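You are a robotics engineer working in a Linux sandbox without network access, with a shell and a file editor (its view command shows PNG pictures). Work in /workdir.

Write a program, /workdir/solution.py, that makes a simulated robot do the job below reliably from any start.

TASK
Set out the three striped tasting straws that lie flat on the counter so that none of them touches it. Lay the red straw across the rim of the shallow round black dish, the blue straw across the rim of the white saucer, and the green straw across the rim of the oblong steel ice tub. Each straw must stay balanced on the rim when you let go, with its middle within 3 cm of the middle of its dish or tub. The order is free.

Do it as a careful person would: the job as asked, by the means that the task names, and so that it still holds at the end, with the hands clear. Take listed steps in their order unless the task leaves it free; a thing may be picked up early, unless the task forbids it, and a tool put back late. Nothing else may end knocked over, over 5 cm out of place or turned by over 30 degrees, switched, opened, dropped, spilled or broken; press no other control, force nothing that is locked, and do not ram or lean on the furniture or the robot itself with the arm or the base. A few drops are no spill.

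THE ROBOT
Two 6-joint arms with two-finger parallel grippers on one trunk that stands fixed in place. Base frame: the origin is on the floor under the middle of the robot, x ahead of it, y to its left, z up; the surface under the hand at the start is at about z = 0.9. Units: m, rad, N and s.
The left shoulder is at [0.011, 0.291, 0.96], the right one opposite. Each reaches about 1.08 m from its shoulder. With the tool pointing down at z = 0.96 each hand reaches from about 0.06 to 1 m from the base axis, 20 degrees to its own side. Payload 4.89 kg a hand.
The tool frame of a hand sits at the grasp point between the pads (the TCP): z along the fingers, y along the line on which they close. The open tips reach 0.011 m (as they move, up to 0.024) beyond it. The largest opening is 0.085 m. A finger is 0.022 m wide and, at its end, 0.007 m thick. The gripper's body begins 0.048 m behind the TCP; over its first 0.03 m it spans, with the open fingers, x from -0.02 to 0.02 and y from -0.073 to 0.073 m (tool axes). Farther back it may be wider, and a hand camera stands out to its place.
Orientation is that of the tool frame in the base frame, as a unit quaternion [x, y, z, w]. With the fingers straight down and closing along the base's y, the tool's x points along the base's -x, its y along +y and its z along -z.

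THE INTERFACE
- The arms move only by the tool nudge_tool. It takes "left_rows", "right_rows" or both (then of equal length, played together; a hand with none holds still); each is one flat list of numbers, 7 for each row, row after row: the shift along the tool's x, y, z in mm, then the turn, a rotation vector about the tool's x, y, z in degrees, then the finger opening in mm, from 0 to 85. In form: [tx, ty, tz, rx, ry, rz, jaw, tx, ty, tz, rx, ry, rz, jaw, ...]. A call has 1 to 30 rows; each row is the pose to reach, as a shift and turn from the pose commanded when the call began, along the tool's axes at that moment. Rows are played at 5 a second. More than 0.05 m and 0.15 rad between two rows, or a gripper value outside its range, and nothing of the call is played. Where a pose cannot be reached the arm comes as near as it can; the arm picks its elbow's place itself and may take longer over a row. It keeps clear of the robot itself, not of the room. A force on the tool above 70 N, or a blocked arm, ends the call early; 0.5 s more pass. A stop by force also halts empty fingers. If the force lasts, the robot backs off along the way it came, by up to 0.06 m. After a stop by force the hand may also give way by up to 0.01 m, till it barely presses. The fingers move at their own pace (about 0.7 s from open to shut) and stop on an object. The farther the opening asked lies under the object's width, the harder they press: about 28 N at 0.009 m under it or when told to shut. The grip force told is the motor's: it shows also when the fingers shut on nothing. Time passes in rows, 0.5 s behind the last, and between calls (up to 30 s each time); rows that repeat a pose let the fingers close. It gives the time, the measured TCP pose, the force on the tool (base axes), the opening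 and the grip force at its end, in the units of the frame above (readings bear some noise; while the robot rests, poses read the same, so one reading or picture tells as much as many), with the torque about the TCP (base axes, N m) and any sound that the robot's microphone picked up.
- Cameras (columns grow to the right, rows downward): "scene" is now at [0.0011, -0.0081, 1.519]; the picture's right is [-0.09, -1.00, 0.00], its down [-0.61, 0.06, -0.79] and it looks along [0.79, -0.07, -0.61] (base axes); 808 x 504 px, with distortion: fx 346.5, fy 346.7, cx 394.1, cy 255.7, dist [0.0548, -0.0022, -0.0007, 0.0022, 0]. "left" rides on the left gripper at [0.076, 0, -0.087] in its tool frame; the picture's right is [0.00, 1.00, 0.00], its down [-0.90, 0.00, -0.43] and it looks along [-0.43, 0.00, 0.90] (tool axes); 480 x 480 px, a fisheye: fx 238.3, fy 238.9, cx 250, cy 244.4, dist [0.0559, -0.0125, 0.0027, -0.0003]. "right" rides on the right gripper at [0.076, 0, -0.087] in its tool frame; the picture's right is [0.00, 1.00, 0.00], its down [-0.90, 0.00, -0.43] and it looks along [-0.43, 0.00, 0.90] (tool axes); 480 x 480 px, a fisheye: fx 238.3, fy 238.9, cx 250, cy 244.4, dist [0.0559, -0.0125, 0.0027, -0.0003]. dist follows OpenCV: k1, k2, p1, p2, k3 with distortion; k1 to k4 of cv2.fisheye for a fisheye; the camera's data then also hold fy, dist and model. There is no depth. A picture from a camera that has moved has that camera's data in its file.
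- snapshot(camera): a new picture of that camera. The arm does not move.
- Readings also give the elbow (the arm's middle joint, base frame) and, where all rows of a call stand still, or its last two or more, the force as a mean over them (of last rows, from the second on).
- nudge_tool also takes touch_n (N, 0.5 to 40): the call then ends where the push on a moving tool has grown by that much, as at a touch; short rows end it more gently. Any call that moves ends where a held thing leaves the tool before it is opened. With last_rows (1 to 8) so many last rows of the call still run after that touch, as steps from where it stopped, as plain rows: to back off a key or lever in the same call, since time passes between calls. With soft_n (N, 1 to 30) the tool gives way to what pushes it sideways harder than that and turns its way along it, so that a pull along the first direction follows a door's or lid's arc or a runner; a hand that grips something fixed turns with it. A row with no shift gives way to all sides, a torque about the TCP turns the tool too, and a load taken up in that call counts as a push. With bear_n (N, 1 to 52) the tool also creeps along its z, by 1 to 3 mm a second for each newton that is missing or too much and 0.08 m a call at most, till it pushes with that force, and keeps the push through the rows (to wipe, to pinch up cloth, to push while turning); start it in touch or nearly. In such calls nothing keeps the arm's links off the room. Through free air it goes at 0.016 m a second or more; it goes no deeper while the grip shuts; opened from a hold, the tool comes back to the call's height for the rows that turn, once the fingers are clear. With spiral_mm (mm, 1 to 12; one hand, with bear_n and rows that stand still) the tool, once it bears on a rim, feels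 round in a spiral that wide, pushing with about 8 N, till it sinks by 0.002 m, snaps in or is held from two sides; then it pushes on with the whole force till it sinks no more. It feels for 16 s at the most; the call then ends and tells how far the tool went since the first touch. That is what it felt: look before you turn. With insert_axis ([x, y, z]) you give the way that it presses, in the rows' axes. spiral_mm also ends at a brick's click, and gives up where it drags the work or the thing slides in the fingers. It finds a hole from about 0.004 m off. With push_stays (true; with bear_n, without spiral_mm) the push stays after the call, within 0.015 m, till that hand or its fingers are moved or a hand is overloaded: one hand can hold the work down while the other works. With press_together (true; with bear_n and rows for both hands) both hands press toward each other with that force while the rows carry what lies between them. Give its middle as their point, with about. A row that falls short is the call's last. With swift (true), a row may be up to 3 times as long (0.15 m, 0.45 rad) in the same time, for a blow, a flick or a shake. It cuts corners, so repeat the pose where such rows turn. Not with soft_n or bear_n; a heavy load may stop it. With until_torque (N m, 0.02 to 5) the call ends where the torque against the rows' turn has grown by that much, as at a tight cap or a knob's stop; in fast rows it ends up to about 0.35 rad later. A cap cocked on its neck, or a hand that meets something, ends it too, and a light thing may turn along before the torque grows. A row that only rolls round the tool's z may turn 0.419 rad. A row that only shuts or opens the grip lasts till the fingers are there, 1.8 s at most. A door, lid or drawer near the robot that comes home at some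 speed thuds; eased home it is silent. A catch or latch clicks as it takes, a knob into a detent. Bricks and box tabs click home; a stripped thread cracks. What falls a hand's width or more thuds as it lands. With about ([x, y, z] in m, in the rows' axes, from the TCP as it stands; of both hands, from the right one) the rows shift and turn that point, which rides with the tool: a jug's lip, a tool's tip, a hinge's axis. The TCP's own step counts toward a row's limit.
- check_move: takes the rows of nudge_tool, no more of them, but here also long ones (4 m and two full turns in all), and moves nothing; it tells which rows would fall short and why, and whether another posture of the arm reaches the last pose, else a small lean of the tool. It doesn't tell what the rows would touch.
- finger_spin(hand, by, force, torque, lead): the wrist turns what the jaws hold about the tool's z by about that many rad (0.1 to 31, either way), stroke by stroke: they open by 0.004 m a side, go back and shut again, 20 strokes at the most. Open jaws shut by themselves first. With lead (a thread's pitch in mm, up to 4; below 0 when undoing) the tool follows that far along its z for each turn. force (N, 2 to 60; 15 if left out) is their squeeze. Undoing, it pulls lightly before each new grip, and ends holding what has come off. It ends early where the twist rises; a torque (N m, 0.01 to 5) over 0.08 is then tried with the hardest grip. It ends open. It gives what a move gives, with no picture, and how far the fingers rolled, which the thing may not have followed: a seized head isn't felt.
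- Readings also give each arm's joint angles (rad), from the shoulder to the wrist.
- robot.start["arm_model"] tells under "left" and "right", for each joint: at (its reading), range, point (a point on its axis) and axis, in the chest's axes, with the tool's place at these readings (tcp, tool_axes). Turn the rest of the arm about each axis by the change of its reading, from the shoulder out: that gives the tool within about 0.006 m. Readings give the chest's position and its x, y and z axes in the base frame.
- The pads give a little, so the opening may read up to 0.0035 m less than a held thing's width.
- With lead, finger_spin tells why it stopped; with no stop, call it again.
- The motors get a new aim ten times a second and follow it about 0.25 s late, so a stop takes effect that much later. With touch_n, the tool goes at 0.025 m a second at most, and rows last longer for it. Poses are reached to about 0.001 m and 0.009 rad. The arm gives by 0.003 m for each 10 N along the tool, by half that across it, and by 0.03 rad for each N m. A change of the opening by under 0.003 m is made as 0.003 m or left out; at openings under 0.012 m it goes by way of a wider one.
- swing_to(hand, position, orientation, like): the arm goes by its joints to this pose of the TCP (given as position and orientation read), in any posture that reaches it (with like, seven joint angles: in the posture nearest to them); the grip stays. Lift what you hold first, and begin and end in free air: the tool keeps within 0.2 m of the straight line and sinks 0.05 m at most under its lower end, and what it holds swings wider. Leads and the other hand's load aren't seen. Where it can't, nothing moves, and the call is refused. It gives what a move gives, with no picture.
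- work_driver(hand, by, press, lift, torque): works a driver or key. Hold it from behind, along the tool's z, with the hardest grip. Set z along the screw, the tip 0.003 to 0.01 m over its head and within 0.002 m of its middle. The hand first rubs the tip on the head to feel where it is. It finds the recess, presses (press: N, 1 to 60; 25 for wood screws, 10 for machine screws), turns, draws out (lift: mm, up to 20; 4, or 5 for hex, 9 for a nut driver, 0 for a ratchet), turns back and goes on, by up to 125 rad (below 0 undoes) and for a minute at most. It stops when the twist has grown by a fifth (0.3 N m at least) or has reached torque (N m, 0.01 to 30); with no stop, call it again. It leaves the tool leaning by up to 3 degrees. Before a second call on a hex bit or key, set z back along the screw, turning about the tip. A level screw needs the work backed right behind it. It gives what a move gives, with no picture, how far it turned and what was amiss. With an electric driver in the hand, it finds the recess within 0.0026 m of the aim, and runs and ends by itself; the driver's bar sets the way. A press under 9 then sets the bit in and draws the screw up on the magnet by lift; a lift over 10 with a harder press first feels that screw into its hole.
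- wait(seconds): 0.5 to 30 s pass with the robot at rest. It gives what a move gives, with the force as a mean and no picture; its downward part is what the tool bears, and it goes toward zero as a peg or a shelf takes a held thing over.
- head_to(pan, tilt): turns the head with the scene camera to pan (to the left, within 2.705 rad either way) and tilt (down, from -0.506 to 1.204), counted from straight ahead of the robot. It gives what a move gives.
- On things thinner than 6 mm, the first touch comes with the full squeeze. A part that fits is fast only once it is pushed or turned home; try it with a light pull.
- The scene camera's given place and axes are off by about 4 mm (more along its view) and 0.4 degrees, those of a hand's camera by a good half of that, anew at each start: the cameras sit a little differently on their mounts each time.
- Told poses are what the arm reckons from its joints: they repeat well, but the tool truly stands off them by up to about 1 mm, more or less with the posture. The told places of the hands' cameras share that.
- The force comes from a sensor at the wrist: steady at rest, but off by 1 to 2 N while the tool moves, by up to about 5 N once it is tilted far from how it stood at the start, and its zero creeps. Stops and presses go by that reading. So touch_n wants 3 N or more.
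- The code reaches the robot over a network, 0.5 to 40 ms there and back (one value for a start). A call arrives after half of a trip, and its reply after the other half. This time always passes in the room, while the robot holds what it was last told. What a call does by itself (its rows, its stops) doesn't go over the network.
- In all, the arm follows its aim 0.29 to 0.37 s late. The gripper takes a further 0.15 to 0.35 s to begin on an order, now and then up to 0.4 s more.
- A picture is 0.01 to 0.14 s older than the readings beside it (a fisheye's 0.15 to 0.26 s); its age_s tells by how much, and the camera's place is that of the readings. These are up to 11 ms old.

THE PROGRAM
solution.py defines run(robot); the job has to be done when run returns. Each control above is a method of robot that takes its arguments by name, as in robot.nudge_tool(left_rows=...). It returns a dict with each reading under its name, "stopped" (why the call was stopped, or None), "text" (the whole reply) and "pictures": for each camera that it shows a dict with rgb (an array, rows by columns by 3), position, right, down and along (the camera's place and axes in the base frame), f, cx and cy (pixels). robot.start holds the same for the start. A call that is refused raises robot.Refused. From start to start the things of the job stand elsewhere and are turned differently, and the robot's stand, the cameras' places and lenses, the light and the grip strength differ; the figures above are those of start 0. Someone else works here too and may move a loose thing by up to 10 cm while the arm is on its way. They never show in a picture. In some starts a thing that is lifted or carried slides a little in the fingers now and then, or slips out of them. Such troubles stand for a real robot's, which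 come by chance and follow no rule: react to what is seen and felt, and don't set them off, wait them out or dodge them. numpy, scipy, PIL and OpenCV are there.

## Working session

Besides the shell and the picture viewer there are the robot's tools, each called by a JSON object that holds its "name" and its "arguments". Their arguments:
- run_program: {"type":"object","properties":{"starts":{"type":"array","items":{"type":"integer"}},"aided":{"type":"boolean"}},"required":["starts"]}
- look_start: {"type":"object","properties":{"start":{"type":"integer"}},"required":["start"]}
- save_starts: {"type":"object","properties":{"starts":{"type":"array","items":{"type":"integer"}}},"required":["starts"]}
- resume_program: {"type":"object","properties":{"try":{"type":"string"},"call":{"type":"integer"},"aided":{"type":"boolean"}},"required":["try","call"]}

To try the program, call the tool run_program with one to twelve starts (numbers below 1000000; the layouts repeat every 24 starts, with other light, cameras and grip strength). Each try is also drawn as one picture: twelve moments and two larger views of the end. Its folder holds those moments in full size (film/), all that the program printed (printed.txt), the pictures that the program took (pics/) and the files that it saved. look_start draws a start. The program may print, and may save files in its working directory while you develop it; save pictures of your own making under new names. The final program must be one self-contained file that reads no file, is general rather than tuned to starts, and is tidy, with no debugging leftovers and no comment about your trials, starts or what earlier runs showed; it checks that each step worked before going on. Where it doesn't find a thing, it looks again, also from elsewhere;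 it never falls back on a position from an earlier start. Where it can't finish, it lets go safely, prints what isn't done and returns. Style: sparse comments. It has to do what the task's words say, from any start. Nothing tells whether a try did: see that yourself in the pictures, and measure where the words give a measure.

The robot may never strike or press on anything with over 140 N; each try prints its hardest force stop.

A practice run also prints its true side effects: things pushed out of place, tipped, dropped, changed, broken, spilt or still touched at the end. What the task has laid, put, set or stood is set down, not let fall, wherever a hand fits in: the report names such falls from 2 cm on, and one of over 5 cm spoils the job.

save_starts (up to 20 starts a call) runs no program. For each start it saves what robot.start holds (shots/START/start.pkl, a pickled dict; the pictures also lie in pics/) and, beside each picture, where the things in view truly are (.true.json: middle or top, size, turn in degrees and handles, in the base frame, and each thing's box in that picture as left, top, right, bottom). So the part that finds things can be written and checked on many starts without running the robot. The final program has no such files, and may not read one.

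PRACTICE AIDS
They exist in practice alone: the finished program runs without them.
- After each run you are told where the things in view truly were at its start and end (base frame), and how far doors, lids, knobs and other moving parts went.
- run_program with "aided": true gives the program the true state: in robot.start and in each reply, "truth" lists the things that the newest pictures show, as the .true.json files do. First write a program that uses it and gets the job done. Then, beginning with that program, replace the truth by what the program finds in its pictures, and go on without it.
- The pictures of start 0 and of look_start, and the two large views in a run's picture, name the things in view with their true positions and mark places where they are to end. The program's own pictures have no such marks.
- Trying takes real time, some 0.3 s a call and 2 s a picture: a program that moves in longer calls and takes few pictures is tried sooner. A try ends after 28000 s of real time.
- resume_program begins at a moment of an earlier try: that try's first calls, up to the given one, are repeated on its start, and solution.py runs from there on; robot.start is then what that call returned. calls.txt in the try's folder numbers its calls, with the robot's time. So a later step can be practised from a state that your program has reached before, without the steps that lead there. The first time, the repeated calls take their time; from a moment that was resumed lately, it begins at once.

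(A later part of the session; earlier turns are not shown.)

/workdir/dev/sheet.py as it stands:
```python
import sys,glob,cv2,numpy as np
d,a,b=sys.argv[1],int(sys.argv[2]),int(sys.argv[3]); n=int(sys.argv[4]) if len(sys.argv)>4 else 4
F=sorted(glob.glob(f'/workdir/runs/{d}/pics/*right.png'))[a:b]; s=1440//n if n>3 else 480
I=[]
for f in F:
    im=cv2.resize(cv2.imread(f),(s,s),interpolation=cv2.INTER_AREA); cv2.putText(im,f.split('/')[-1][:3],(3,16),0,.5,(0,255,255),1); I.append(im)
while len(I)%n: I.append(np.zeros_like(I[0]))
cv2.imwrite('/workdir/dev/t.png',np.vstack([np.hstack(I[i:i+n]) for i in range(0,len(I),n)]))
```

{"name": "run_program", "arguments": {"starts": [7201,8211,9220,10230,11240,12249,13259,14269,15278,16287,17296,18305]}}

```text
start 7201: the program ran to its end; ended at 199 s after 187 calls; force stops 0; side effects: none; picture: runs/020_start7201/film.png
truly, at the start (base frame, m): paper straw middle [0.531, 0.027, 0.903], turned -90.0 degrees; rimming dish middle [0.799, 0.013, 0.913], turned 173.0 degrees; paper straw middle [0.676, -0.253, 0.903], turned -90.0 degrees; saucer middle [0.933, -0.22, 0.91], turned 82.0 degrees; paper straw middle [0.638, -0.234, 0.903], turned -90.0 degrees; ice tub middle [0.582, 0.233, 0.925], turned -162.0 degrees; ice cube middle [0.546, 0.2, 0.917], turned -174.0 degrees; ice cube middle [0.534, 0.238, 0.917], turned -176.0 degrees; ice cube middle [0.588, 0.214, 0.917], turned -159.0 degrees; ice cube middle [0.576, 0.252, 0.917], turned -151.0 degrees; ice cube middle [0.63, 0.228, 0.917], turned -154.0 degrees; ice cube middle [0.618, 0.266, 0.917], turned -162.0 degrees; sugar sachet middle [0.77, 0.215, 0.939]; sweetener sachet middle [0.778, 0.215, 0.94]; sugar sachet middle [0.769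, 0.262, 0.936]; sugar sachet middle [0.778, 0.262, 0.936]
truly, at the end (base frame, m): paper straw middle [0.801, 0.011, 0.929], turned -90.0 degrees; rimming dish middle [0.799, 0.013, 0.913], turned 173.0 degrees; paper straw middle [0.935, -0.221, 0.923], turned -90.0 degrees; saucer middle [0.933, -0.22, 0.91], turned 82.0 degrees; paper straw middle [0.584, 0.231, 0.953], turned -90.0 degrees; ice tub middle [0.582, 0.233, 0.925], turned -162.0 degrees; sponge middle [0.66, -0.45, 0.916]; coaster middle [0.65, -0.63, 0.909], turned -70.0 degrees; coaster middle [0.65, -0.63, 0.903], turned -90.0 degrees; stemless glass middle [0.616, 0.82, 0.959], turned -43.0 degrees; stemless glass middle [0.688, 0.737, 0.959], turned -168.0 degrees; stemless glass middle [0.693, 0.651, 0.959], turned 67.0 degrees; stemless glass middle [0.69, 0.56, 0.959], turned -58.0 degrees; highball glass middle [0.66, -0.77, 0.983], turned 161.0 degrees; stemless glass middle [0.7, 0.831, 0.959], turned 4.0 degrees
truly, parts that move: top counter drawer slides from 0 (shut) to 400 (open) mm: 0 at the start, 0 to 0 on the way, 0 at the end; kitchen scale tare button slides from 0 (shut) to 2 (open) mm: -0 at the start, -0 to -0 on the way, -0 at the end
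All three straws lie across their rims.

start 8211: the program ran to its end; ended at 200 s after 159 calls; force stops 0; side effects: none; picture: runs/020_start8211/film.png
truly, at the start (base frame, m): paper straw middle [0.447, -0.074, 0.903], turned -90.0 degrees; rimming dish middle [0.707, 0.056, 0.913], turned -3.0 degrees; paper straw middle [0.581, -0.089, 0.903], turned -90.0 degrees; saucer middle [0.816, -0.155, 0.91], turned 116.0 degrees; paper straw middle [0.539, -0.115, 0.903], turned -90.0 degrees; ice tub middle [0.476, 0.265, 0.925], turned 112.0 degrees; ice cube middle [0.511, 0.231, 0.917], turned 112.0 degrees; ice cube middle [0.474, 0.217, 0.917], turned 120.0 degrees; sponge middle [0.56, -0.4, 0.916]; ice cube middle [0.495, 0.272, 0.917], turned 122.0 degrees; ice cube middle [0.457, 0.258, 0.917], turned 115.0 degrees; sugar sachet middle [0.67, 0.265, 0.939]; sweetener sachet middle [0.678, 0.265, 0.94]; ice cube middle [0.478, 0.313, 0.917], turned 98.0 degrees; ice cube middle [0.441, 0.299, 0.917], turned 99.0 degrees; sugar sachet middle [0.669, 0.312, 0.936]
truly, at the end (base frame, m): paper straw middle [0.71, 0.055, 0.929], turned -90.0 degrees; rimming dish middle [0.707, 0.056, 0.913], turned -3.0 degrees; paper straw middle [0.815, -0.158, 0.923], turned -90.0 degrees; saucer middle [0.816, -0.155, 0.91], turned 116.0 degrees; paper straw middle [0.479, 0.261, 0.953], turned -80.0 degrees; ice tub middle [0.476, 0.265, 0.925], turned 112.0 degrees; sponge middle [0.56, -0.4, 0.916]; coaster middle [0.55, -0.58, 0.909], turned -70.0 degrees; coaster middle [0.55, -0.58, 0.903], turned -90.0 degrees; stemless glass middle [0.592, 0.702, 0.959], turned 67.0 degrees; stemless glass middle [0.59, 0.61, 0.959],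 turned -58.0 degrees; stemless glass middle [0.516, 0.87, 0.959], turned -43.0 degrees; stemless glass middle [0.588, 0.787, 0.959], turned -168.0 degrees; highball glass middle [0.56, -0.72, 0.983], turned 161.0 degrees; stemless glass middle [0.595, 0.524, 0.959], turned 177.0 degrees; kitchen scale tare button middle [0.714, -0.515, 0.919], slid to -0.0 (shut 0.0, open 0.002)
truly, parts that move: kitchen scale tare button slides from 0 (shut) to 2 (open) mm: -0 at the start, -0 to -0 on the way, -0 at the end; top counter drawer slides from 0 (shut) to 400 (open) mm: 0 at the start, 0 to 0 on the way, 0 at the end
All three straws lie across their rims.

start 9220: the program ran to its end; ended at 201 s after 212 calls; force stops 0; side effects: none; picture: runs/020_start9220/film.png
truly, at the start (base frame, m): paper straw middle [0.548, -0.149, 0.903], turned -90.0 degrees; rimming dish middle [0.798, 0.077, 0.913], turned -66.0 degrees; paper straw middle [0.608, -0.09, 0.903], turned -90.0 degrees; saucer middle [0.75, -0.128, 0.91], turned 107.0 degrees; paper straw middle [0.492, 0.104, 0.903], turned -90.0 degrees; ice tub middle [0.591, 0.223, 0.925], turned -61.0 degrees; ice cube middle [0.574, 0.213, 0.917], turned -50.0 degrees; ice cube middle [0.595, 0.175, 0.917], turned -74.0 degrees; ice cube middle [0.608, 0.233, 0.917], turned -57.0 degrees; ice cube middle [0.63, 0.194, 0.917], turned -73.0 degrees; ice cube middle [0.552, 0.251, 0.917], turned -61.0 degrees; ice cube middle [0.587, 0.271, 0.917], turned -52.0 degrees; sugar sachet middle [0.72, 0.265, 0.939]; sweetener sachet middle [0.728, 0.265, 0.94]; sugar sachet middle [0.719, 0.312, 0.936]; sugar sachet middle [0.728, 0.312, 0.936]
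truly, at the end (base frame, m): paper straw middle [0.798, 0.074, 0.929], turned -90.0 degrees; rimming dish middle [0.798, 0.077, 0.913], turned -66.0 degrees; paper straw middle [0.754, -0.13, 0.923], turned -90.0 degrees; saucer middle [0.75, -0.128, 0.91], turned 107.0 degrees; paper straw middle [0.593, 0.221, 0.953], turned -115.0 degrees; ice tub middle [0.591, 0.223, 0.925], turned -61.0 degrees; sponge middle [0.61, -0.4, 0.916]; coaster middle [0.6, -0.58, 0.909], turned -70.0 degrees; coaster middle [0.6, -0.58, 0.903], turned -90.0 degrees; highball glass middle [0.61, -0.72, 0.983], turned 161.0 degrees; stemless glass middle [0.643, 0.701, 0.959], turned 67.0 degrees; stemless glass middle [0.64, 0.61, 0.959], turned -58.0 degrees; stemless glass middle [0.638, 0.787, 0.959], turned -168.0 degrees; stemless glass middle [0.645, 0.523, 0.959], turned 177.0 degrees; kitchen scale tare button middle [0.764, -0.515, 0.919], slid to -0.0 (shut 0.0, open 0.002); stemless glass middle [0.726, 0.704, 0.959], turned 114.0 degrees
truly, parts that move: kitchen scale tare button slides from 0 (shut) to 2 (open) mm: -0 at the start, -0 to -0 on the way, -0 at the end; top counter drawer slides from 0 (shut) to 400 (open) mm: 0 at the start, 0 to 0 on the way, 0 at the end
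All three straws lie across their rims.

start 10230: the program ran to its end; ended at 358 s after 303 calls; force stops 0; side effects: none; picture: runs/020_start10230/film.png
truly, at the start (base frame, m): paper straw middle [0.498, -0.128, 0.903], turned -90.0 degrees; rimming dish middle [0.851, -0.009, 0.913], turned -88.0 degrees; paper straw middle [0.577, -0.131, 0.903], turned -90.0 degrees; saucer middle [0.808, -0.319, 0.91], turned -69.0 degrees; paper straw middle [0.631, -0.118, 0.903], turned -90.0 degrees; ice tub middle [0.58, 0.108, 0.925], turned 71.0 degrees; sponge middle [0.61, -0.5, 0.916]; ice cube middle [0.547, 0.073, 0.917], turned 80.0 degrees; ice cube middle [0.561, 0.114, 0.917], turned 75.0 degrees; ice cube middle [0.575, 0.156, 0.917], turned 59.0 degrees; ice cube middle [0.585, 0.06, 0.917], turned 71.0 degrees; ice cube middle [0.599, 0.102, 0.917], turned 82.0 degrees; kitchen scale tare button middle [0.764, -0.615, 0.919], slid to -0.0 (shut 0.0, open 0.002); ice cube middle [0.613, 0.143, 0.917], turned 58.0 degrees; kitchen scale middle [0.85, -0.56, 0.909], turned -90.0 degrees; coaster middle [0.6, -0.68, 0.909], turned -70.0 degrees
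truly, at the end (base frame, m): paper straw middle [0.855, -0.009, 0.929], turned -90.0 degrees; rimming dish middle [0.851, -0.009, 0.913], turned -88.0 degrees; paper straw middle [0.806, -0.32, 0.923], turned -90.0 degrees; saucer middle [0.808, -0.319, 0.91], turned -69.0 degrees; paper straw middle [0.582, 0.105, 0.953], turned -95.0 degrees; ice tub middle [0.58, 0.108, 0.925], turned 71.0 degrees; sponge middle [0.61, -0.5, 0.916]; stemless glass middle [0.566, 0.77, 0.959], turned -43.0 degrees; stemless glass middle [0.638, 0.687, 0.959], turned -168.0 degrees; coaster middle [0.6, -0.68, 0.909], turned -70.0 degrees; coaster middle [0.6, -0.68, 0.903], turned -90.0 degrees; stemless glass middle [0.643, 0.601, 0.959], turned 67.0 degrees; stemless glass middle [0.65, 0.782, 0.959], turned 4.0 degrees; stemless glass middle [0.64, 0.51, 0.959], turned -58.0 degrees; wine glass middle [0.666, 0.866, 1.015], turned 145.0 degrees; stemless glass middle [0.722, 0.693, 0.959], turned -121.0 degrees
truly, parts that move: kitchen scale tare button slides from 0 (shut) to 2 (open) mm: -0 at the start, -0 to -0 on the way, -0 at the end; top counter drawer slides from 0 (shut) to 400 (open) mm: 0 at the start, 0 to 0 on the way, 0 at the end
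Setback with the red straw: the straw slipped out of the fingers.
Setback with the red straw: the fingers did not get round the red straw.
Setback with the red straw: the fingers did not get round the red straw.
Setback with the red straw: the fingers did not get round the red straw.
Setback with the red straw: the grip on the red straw failed.
Setback with the red straw: the straw slipped out of the fingers.
All three straws lie across their rims.

start 11240: the program ran to its end; ended at 242 s after 178 calls; force stops 0; side effects: none; picture: runs/020_start11240/film.png
truly, at the start (base frame, m): paper straw middle [0.431, 0.041, 0.903], turned -90.0 degrees; rimming dish middle [0.761, 0.01, 0.913], turned 49.0 degrees; paper straw middle [0.561, -0.038, 0.903], turned -90.0 degrees; saucer middle [0.712, -0.199, 0.91], turned 175.0 degrees; paper straw middle [0.488, -0.2, 0.903], turned -90.0 degrees; ice tub middle [0.464, 0.247, 0.925], turned 115.0 degrees; ice cube middle [0.501, 0.216, 0.917], turned 115.0 degrees; ice cube middle [0.465, 0.199, 0.917], turned 123.0 degrees; sugar sachet middle [0.67, 0.215, 0.939]; ice cube middle [0.482, 0.255, 0.917], turned 126.0 degrees; sweetener sachet middle [0.678, 0.215, 0.94]; ice cube middle [0.446, 0.238, 0.917], turned 119.0 degrees; sugar sachet middle [0.669, 0.262, 0.936]; sugar sachet middle [0.678, 0.262, 0.936]; ice cube middle [0.463, 0.295, 0.917], turned 101.0 degrees; ice cube middle [0.427, 0.278, 0.917], turned 103.0 degrees
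truly, at the end (base frame, m): paper straw middle [0.765, 0.008, 0.929], turned -90.0 degrees; rimming dish middle [0.761, 0.01, 0.913], turned 49.0 degrees; paper straw middle [0.712, -0.194, 0.923], turned -90.0 degrees; saucer middle [0.712, -0.199, 0.91], turned 175.0 degrees; paper straw middle [0.465, 0.245, 0.953], turned -125.0 degrees; ice tub middle [0.464, 0.247, 0.925], turned 115.0 degrees; sponge middle [0.56, -0.45, 0.916]; coaster middle [0.55, -0.63, 0.909], turned -70.0 degrees; stemless glass middle [0.516, 0.82, 0.959], turned -43.0 degrees; coaster middle [0.55, -0.63, 0.903], turned -90.0 degrees; stemless glass middle [0.593, 0.651, 0.959], turned 67.0 degrees; stemless glass middle [0.588, 0.737, 0.959], turned -168.0 degrees; stemless glass middle [0.59, 0.56, 0.959], turned -58.0 degrees; kitchen scale tare button middle [0.714, -0.565, 0.919], slid to -0.0 (shut 0.0, open 0.002); highball glass middle [0.56, -0.77, 0.983], turned 161.0 degrees; stemless glass middle [0.595, 0.473, 0.959], turned 177.0 degrees
truly, parts that move: kitchen scale tare button slides from 0 (shut) to 2 (open) mm: -0 at the start, -0 to -0 on the way, -0 at the end; top counter drawer slides from 0 (shut) to 400 (open) mm: 0 at the start, 0 to 0 on the way, 0 at the end
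Setback with the blue straw: the straw slipped out of the fingers.
All three straws lie across their rims.

start 12249: the program ran to its end; ended at 202 s after 149 calls; force stops 0; side effects: none; picture: runs/020_start12249/film.png
truly, at the start (base frame, m): paper straw middle [0.484, -0.156, 0.903], turned -90.0 degrees; rimming dish middle [0.775, -0.099, 0.913], turned 81.0 degrees; paper straw middle [0.556, -0.248, 0.903], turned -90.0 degrees; saucer middle [0.886, -0.316, 0.91], turned -18.0 degrees; paper straw middle [0.574, -0.205, 0.903], turned -90.0 degrees; ice tub middle [0.578, 0.159, 0.925], turned 1.0 degrees; ice cube middle [0.535, 0.138, 0.917], turned 1.0 degrees; ice cube middle [0.579, 0.139, 0.917], turned 12.0 degrees; ice cube middle [0.623, 0.14, 0.917], turned -13.0 degrees; ice cube middle [0.534, 0.178, 0.917], turned 9.0 degrees; ice cube middle [0.578, 0.179, 0.917], turned 5.0 degrees; ice cube middle [0.622, 0.18, 0.917], turned -11.0 degrees; sugar sachet middle [0.72, 0.165, 0.939]; sweetener sachet middle [0.728, 0.165, 0.94]; sugar sachet middle [0.719, 0.212, 0.936]; sugar sachet middle [0.728, 0.212, 0.936]
truly, at the end (base frame, m): paper straw middle [0.779, -0.102, 0.929], turned -90.0 degrees; rimming dish middle [0.775, -0.099, 0.913], turned 81.0 degrees; paper straw middle [0.885, -0.318, 0.923], turned -90.0 degrees; saucer middle [0.886, -0.316, 0.91], turned -18.0 degrees; paper straw middle [0.58, 0.157, 0.953], turned -90.0 degrees; ice tub middle [0.578, 0.159, 0.925], turned 1.0 degrees; sponge middle [0.61, -0.5, 0.916]; stemless glass middle [0.638, 0.687, 0.959], turned -168.0 degrees; coaster middle [0.6, -0.68, 0.909], turned -70.0 degrees; coaster middle [0.6, -0.68, 0.903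], turned -90.0 degrees; stemless glass middle [0.643, 0.601, 0.959], turned 67.0 degrees; stemless glass middle [0.65, 0.782, 0.959], turned 4.0 degrees; stemless glass middle [0.64, 0.51, 0.959], turned -58.0 degrees; wine glass middle [0.666, 0.866, 1.015], turned 145.0 degrees; stemless glass middle [0.722, 0.693, 0.959], turned -121.0 degrees; kitchen scale tare button middle [0.764, -0.615, 0.919], slid to -0.0 (shut 0.0, open 0.002)
truly, parts that move: kitchen scale tare button slides from 0 (shut) to 2 (open) mm: -0 at the start, -0 to -0 on the way, -0 at the end; top counter drawer slides from 0 (shut) to 400 (open) mm: 0 at the start, 0 to 0 on the way, 0 at the end
All three straws lie across their rims.

start 13259: the program ran to its end; ended at 204 s after 176 calls; force stops 0; side effects: none; picture: runs/020_start13259/film.png
truly, at the start (base frame, m): paper straw middle [0.484, -0.117, 0.903], turned -90.0 degrees; rimming dish middle [0.831, 0.069, 0.913], turned -163.0 degrees; paper straw middle [0.512, -0.132, 0.903], turned -90.0 degrees; saucer middle [0.757, -0.261, 0.91], turned 134.0 degrees; paper straw middle [0.592, -0.268, 0.903], turned -90.0 degrees; ice tub middle [0.523, 0.143, 0.925], turned 153.0 degrees; ice cube middle [0.532, 0.161, 0.917], turned 163.0 degrees; ice cube middle [0.571, 0.141, 0.917], turned 153.0 degrees; ice cube middle [0.514, 0.125, 0.917], turned 156.0 degrees; ice cube middle [0.553, 0.105, 0.917], turned 161.0 degrees; ice cube middle [0.493, 0.181, 0.917], turned 139.0 degrees; ice cube middle [0.475, 0.145, 0.917], turned 141.0 degrees; sugar sachet middle [0.72, 0.215, 0.939]; sweetener sachet middle [0.728, 0.215, 0.94]; sugar sachet middle [0.719, 0.262, 0.936]; sugar sachet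 middle [0.727, 0.262, 0.936]
truly, at the end (base frame, m): paper straw middle [0.834, 0.068, 0.929], turned -90.0 degrees; rimming dish middle [0.831, 0.069, 0.913], turned -163.0 degrees; paper straw middle [0.756, -0.262, 0.923], turned -90.0 degrees; saucer middle [0.757, -0.261, 0.91], turned 134.0 degrees; paper straw middle [0.524, 0.141, 0.953], turned -90.0 degrees; ice tub middle [0.523, 0.143, 0.925], turned 153.0 degrees; sponge middle [0.61, -0.45, 0.916]; coaster middle [0.6, -0.63, 0.909], turned -70.0 degrees; stemless glass middle [0.566, 0.82, 0.959], turned -43.0 degrees; coaster middle [0.6, -0.63, 0.903], turned -90.0 degrees; stemless glass middle [0.638, 0.737, 0.959], turned -168.0 degrees; stemless glass middle [0.642, 0.652, 0.959], turned 67.0 degrees; stemless glass middle [0.64, 0.56, 0.959], turned -58.0 degrees; highball glass middle [0.61, -0.77, 0.983], turned 161.0 degrees; kitchen scale tare button middle [0.764, -0.565, 0.919], slid to -0.0 (shut 0.0, open 0.002); stemless glass middle [0.645, 0.474, 0.959], turned 177.0 degrees
truly, parts that move: kitchen scale tare button slides from 0 (shut) to 2 (open) mm: -0 at the start, -0 to -0 on the way, -0 at the end; top counter drawer slides from 0 (shut) to 400 (open) mm: 0 at the start, 0 to 0 on the way, 0 at the end
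All three straws lie across their rims.

start 14269: the program ran to its end; ended at 202 s after 159 calls; force stops 0; side effects: none; picture: runs/020_start14269/film.png
truly, at the start (base frame, m): paper straw middle [0.504, -0.057, 0.903], turned -90.0 degrees; rimming dish middle [0.777, -0.008, 0.913], turned -22.0 degrees; paper straw middle [0.626, -0.036, 0.903], turned -90.0 degrees; saucer middle [0.682, -0.288, 0.91], turned -179.0 degrees; paper straw middle [0.525, -0.246, 0.903], turned -90.0 degrees; ice tub middle [0.576, 0.179, 0.925], turned 7.0 degrees; ice cube middle [0.535, 0.154, 0.917], turned 7.0 degrees; ice cube middle [0.53, 0.194, 0.917], turned 15.0 degrees; ice cube middle [0.578, 0.159, 0.917], turned 17.0 degrees; ice cube middle [0.574, 0.199, 0.917], turned 10.0 degrees; ice cube middle [0.622, 0.164, 0.917], turned -7.0 degrees; ice cube middle [0.617, 0.204, 0.917], turned -6.0 degrees; sponge middle [0.61, -0.5, 0.916]; sugar sachet middle [0.72, 0.165, 0.939]; sweetener sachet middle [0.728, 0.165, 0.94]; sugar sachet middle [0.719, 0.212, 0.936]
truly, at the end (base frame, m): paper straw middle [0.778, -0.01, 0.929], turned -90.0 degrees; rimming dish middle [0.777, -0.008, 0.913], turned -22.0 degrees; paper straw middle [0.681, -0.289, 0.923], turned -90.0 degrees; saucer middle [0.682, -0.288, 0.91], turned -179.0 degrees; paper straw middle [0.576, 0.177, 0.953], turned -90.0 degrees; ice tub middle [0.576, 0.179, 0.925], turned 7.0 degrees; sponge middle [0.61, -0.5, 0.916]; stemless glass middle [0.566, 0.77, 0.959], turned -43.0 degrees; stemless glass middle [0.638, 0.687, 0.959], turned -168.0 degrees; coaster middle [0.6, -0.68, 0.909], turned -70.0 degrees; coaster middle [0.6, -0.68, 0.903],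 turned -90.0 degrees; stemless glass middle [0.643, 0.601, 0.959], turned 67.0 degrees; stemless glass middle [0.65, 0.782, 0.959], turned 4.0 degrees; stemless glass middle [0.64, 0.51, 0.959], turned -58.0 degrees; wine glass middle [0.666, 0.866, 1.015], turned 145.0 degrees; stemless glass middle [0.722, 0.693, 0.959], turned -121.0 degrees
truly, parts that move: top counter drawer slides from 0 (shut) to 400 (open) mm: 0 at the start, 0 to 0 on the way, 0 at the end; kitchen scale tare button slides from 0 (shut) to 2 (open) mm: -0 at the start, -0 to -0 on the way, -0 at the end
All three straws lie across their rims.

start 15278: the program ran to its end; ended at 199 s after 191 calls; force stops 0; side effects: none; picture: runs/020_start15278/film.png
truly, at the start (base frame, m): paper straw middle [0.492, 0.082, 0.903], turned -90.0 degrees; rimming dish middle [0.854, 0.116, 0.913], turned 165.0 degrees; paper straw middle [0.553, 0.031, 0.903], turned -90.0 degrees; saucer middle [0.768, -0.152, 0.91], turned -109.0 degrees; paper straw middle [0.638, -0.214, 0.903], turned -90.0 degrees; ice tub middle [0.591, 0.229, 0.925], turned -174.0 degrees; ice cube middle [0.549, 0.205, 0.917], turned 173.0 degrees; ice cube middle [0.545, 0.244, 0.917], turned 172.0 degrees; ice cube middle [0.593, 0.209, 0.917], turned -171.0 degrees; ice cube middle [0.589, 0.249, 0.917], turned -164.0 degrees; ice cube middle [0.637, 0.213, 0.917], turned -166.0 degrees; ice cube middle [0.633, 0.253, 0.917], turned -174.0 degrees; sponge middle [0.61, -0.4, 0.916]; sugar sachet middle [0.72, 0.265, 0.939]; sweetener sachet middle [0.728, 0.265, 0.94]; sugar sachet middle [0.719, 0.312, 0.936]
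truly, at the end (base frame, m): paper straw middle [0.851, 0.113, 0.929], turned -90.0 degrees; rimming dish middle [0.854, 0.116, 0.913], turned 165.0 degrees; paper straw middle [0.769, -0.154, 0.923], turned -91.0 degrees; saucer middle [0.765, -0.153, 0.91], turned -112.0 degrees; paper straw middle [0.593, 0.227, 0.953], turned -90.0 degrees; ice tub middle [0.591, 0.229, 0.925], turned -174.0 degrees; sponge middle [0.61, -0.4, 0.916]; coaster middle [0.6, -0.58, 0.909], turned -70.0 degrees; coaster middle [0.6, -0.58, 0.903], turned -90.0 degrees; stemless glass middle [0.566, 0.87, 0.959], turned -43.0 degrees; stemless glass middle [0.643, 0.701, 0.959], turned 67.0 degrees; highball glass middle [0.61, -0.72, 0.983], turned 161.0 degrees; stemless glass middle [0.64, 0.61, 0.959], turned -58.0 degrees; stemless glass middle [0.638, 0.787, 0.959], turned -168.0 degrees; stemless glass middle [0.645, 0.523, 0.959], turned 177.0 degrees; kitchen scale tare button middle [0.764, -0.515, 0.919], slid to -0.0 (shut 0.0, open 0.002)
truly, parts that move: top counter drawer slides from 0 (shut) to 400 (open) mm: 0 at the start, 0 to 0 on the way, 0 at the end; kitchen scale tare button slides from 0 (shut) to 2 (open) mm: -0 at the start, -0 to -0 on the way, -0 at the end
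All three straws lie across their rims.

start 16287: the program ran to its end; ended at 203 s after 182 calls; force stops 0; side effects: none; picture: runs/020_start16287/film.png
truly, at the start (base frame, m): paper straw middle [0.633, 0.009, 0.903], turned -90.0 degrees; rimming dish middle [0.831, 0.038, 0.913], turned -176.0 degrees; paper straw middle [0.687, -0.139, 0.903], turned -90.0 degrees; saucer middle [0.862, -0.182, 0.91], turned 28.0 degrees; paper straw middle [0.663, -0.219, 0.903], turned -90.0 degrees; ice tub middle [0.588, 0.198, 0.925], turned -4.0 degrees; ice cube middle [0.543, 0.181, 0.917], turned -4.0 degrees; ice cube middle [0.546, 0.221, 0.917], turned 4.0 degrees; ice cube middle [0.587, 0.178, 0.917], turned 6.0 degrees; ice cube middle [0.589, 0.218, 0.917], turned -1.0 degrees; ice cube middle [0.63, 0.175, 0.917], turned -18.0 degrees; ice cube middle [0.633, 0.215, 0.917], turned -16.0 degrees; sponge middle [0.66, -0.45, 0.916]; sugar sachet middle [0.77, 0.215, 0.939]; sweetener sachet middle [0.778, 0.215, 0.94]; sugar sachet middle [0.769, 0.262, 0.936]
truly, at the end (base frame, m): paper straw middle [0.833, 0.037, 0.929], turned -90.0 degrees; rimming dish middle [0.831, 0.038, 0.913], turned -176.0 degrees; paper straw middle [0.862, -0.185, 0.923], turned -90.0 degrees; saucer middle [0.862, -0.182, 0.91], turned 28.0 degrees; paper straw middle [0.588, 0.197, 0.953], turned -90.0 degrees; ice tub middle [0.588, 0.198, 0.925], turned -4.0 degrees; sponge middle [0.66, -0.45, 0.916]; coaster middle [0.65, -0.63, 0.909], turned -70.0 degrees; coaster middle [0.65, -0.63, 0.903], turned -90.0 degrees; stemless glass middle [0.616, 0.82, 0.959], turned -43.0 degrees; stemless glass middle [0.688, 0.737, 0.959],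 turned -168.0 degrees; stemless glass middle [0.693, 0.651, 0.959], turned 67.0 degrees; stemless glass middle [0.69, 0.56, 0.959], turned -58.0 degrees; highball glass middle [0.66, -0.77, 0.983], turned 161.0 degrees; stemless glass middle [0.7, 0.831, 0.959], turned 4.0 degrees
truly, parts that move: top counter drawer slides from 0 (shut) to 400 (open) mm: 0 at the start, 0 to 0 on the way, 0 at the end; kitchen scale tare button slides from 0 (shut) to 2 (open) mm: -0 at the start, -0 to -0 on the way, -0 at the end
All three straws lie across their rims.

start 17296: the program ran to its end; ended at 314 s after 307 calls; force stops 0; side effects: none; picture: runs/020_start17296/film.png
truly, at the start (base frame, m): paper straw middle [0.554, -0.063, 0.903], turned -90.0 degrees; rimming dish middle [0.818, 0.079, 0.913], turned -15.0 degrees; paper straw middle [0.483, -0.114, 0.903], turned -90.0 degrees; saucer middle [0.901, -0.152, 0.91], turned -8.0 degrees; paper straw middle [0.66, 0.068, 0.903], turned -90.0 degrees; ice tub middle [0.496, 0.274, 0.925], turned 94.0 degrees; sugar sachet middle [0.72, 0.265, 0.939]; sugar sachet middle [0.719, 0.312, 0.936]; ice cube middle [0.516, 0.275, 0.917], turned 105.0 degrees; sweetener sachet middle [0.728, 0.265, 0.94]; ice cube middle [0.513, 0.319, 0.917], turned 80.0 degrees; sugar sachet middle [0.727, 0.312, 0.936]; ice cube middle [0.519, 0.232, 0.917], turned 94.0 degrees; sugar sachet middle [0.72, 0.359, 0.939]; sweetener sachet middle [0.728, 0.359, 0.94]; ice cube middle [0.476, 0.273, 0.917], turned 97.0 degrees
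truly, at the end (base frame, m): paper straw middle [0.821, 0.079, 0.929], turned -90.0 degrees; rimming dish middle [0.818, 0.079, 0.913], turned -15.0 degrees; paper straw middle [0.908, -0.148, 0.923], turned -114.0 degrees; saucer middle [0.903, -0.153, 0.91], turned -13.0 degrees; paper straw middle [0.497, 0.273, 0.953], turned -90.0 degrees; ice tub middle [0.496, 0.274, 0.925], turned 94.0 degrees; sponge middle [0.61, -0.4, 0.916]; coaster middle [0.6, -0.58, 0.909], turned -70.0 degrees; coaster middle [0.6, -0.58, 0.903], turned -90.0 degrees; stemless glass middle [0.566, 0.87, 0.959], turned -43.0 degrees; stemless glass middle [0.642, 0.702, 0.959], turned 67.0 degrees; highball glass middle [0.61, -0.72, 0.983], turned 161.0 degrees; stemless glass middle [0.64, 0.61, 0.959], turned -58.0 degrees; stemless glass middle [0.638, 0.787, 0.959], turned -168.0 degrees; stemless glass middle [0.645, 0.524, 0.959], turned 177.0 degrees; kitchen scale tare button middle [0.764, -0.515, 0.919], slid to -0.0 (shut 0.0, open 0.002)
truly, parts that move: kitchen scale tare button slides from 0 (shut) to 2 (open) mm: -0 at the start, -0 to -0 on the way, -0 at the end; top counter drawer slides from 0 (shut) to 400 (open) mm: 0 at the start, 0 to 0 on the way, 0 at the end
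Setback with the blue straw: the straw slipped out of the fingers.
Setback with the blue straw: the straw slipped out of the fingers.
Setback with the blue straw: the blue straw keeps shifting in the fingers.
All three straws lie across their rims.

start 18305: the program ran to its end; ended at 225 s after 214 calls; force stops 0; side effects: none; picture: runs/020_start18305/film.png
truly, at the start (base frame, m): paper straw middle [0.52, -0.06, 0.903], turned -90.0 degrees; rimming dish middle [0.833, 0.05, 0.913], turned -97.0 degrees; paper straw middle [0.484, -0.035, 0.903], turned -90.0 degrees; saucer middle [0.85, -0.243, 0.91], turned 163.0 degrees; paper straw middle [0.588, -0.023, 0.903], turned -90.0 degrees; ice tub middle [0.542, 0.235, 0.925], turned 156.0 degrees; sponge middle [0.61, -0.45, 0.916]; ice cube middle [0.494, 0.235, 0.917], turned 144.0 degrees; ice cube middle [0.534, 0.217, 0.917], turned 159.0 degrees; ice cube middle [0.51, 0.271, 0.917], turned 142.0 degrees; ice cube middle [0.574, 0.199, 0.917], turned 164.0 degrees; ice cube middle [0.55, 0.253, 0.917], turned 166.0 degrees; ice cube middle [0.59, 0.235, 0.917], turned 156.0 degrees; kitchen scale tare button middle [0.764, -0.565, 0.919], slid to -0.0 (shut 0.0, open 0.002); kitchen scale middle [0.85, -0.51, 0.909], turned -90.0 degrees; coaster middle [0.6, -0.63, 0.909], turned -70.0 degrees
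truly, at the end (base frame, m): paper straw middle [0.835, 0.054, 0.929], turned -90.0 degrees; rimming dish middle [0.833, 0.05, 0.913], turned -97.0 degrees; paper straw middle [0.849, -0.246, 0.923], turned -90.0 degrees; saucer middle [0.85, -0.243, 0.91], turned 163.0 degrees; paper straw middle [0.542, 0.235, 0.953], turned -90.0 degrees; ice tub middle [0.542, 0.235, 0.925], turned 156.0 degrees; sponge middle [0.61, -0.45, 0.916]; coaster middle [0.6, -0.63, 0.909], turned -70.0 degrees; stemless glass middle [0.566, 0.82, 0.959], turned -43.0 degrees; coaster middle [0.6, -0.63, 0.903], turned -90.0 degrees; stemless glass middle [0.638, 0.737, 0.959], turned -168.0 degrees; stemless glass middle [0.643, 0.651, 0.959], turned 67.0 degrees; stemless glass middle [0.64, 0.56, 0.959], turned -58.0 degrees; stemless glass middle [0.65, 0.832, 0.959], turned 4.0 degrees; highball glass middle [0.61, -0.77, 0.983], turned 161.0 degrees; kitchen scale tare button middle [0.764, -0.565, 0.919], slid to -0.0 (shut 0.0, open 0.002)
truly, parts that move: kitchen scale tare button slides from 0 (shut) to 2 (open) mm: -0 at the start, -0 to -0 on the way, -0 at the end; top counter drawer slides from 0 (shut) to 400 (open) mm: 0 at the start, 0 to 0 on the way, 0 at the end
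Setback with the red straw: the straw slipped out of the fingers.
All three straws lie across their rims.
```

```bash
cd /workdir && cp solution.py dev/final_v2.py; python3 dev/sheet.py 020_start10230 4 22 6; cp dev/t.png dev/t1.png;  python3 dev/sheet.py 020_start17296 4 22 6; cp dev/t.png dev/t2.png
```

```text
(no output)
```

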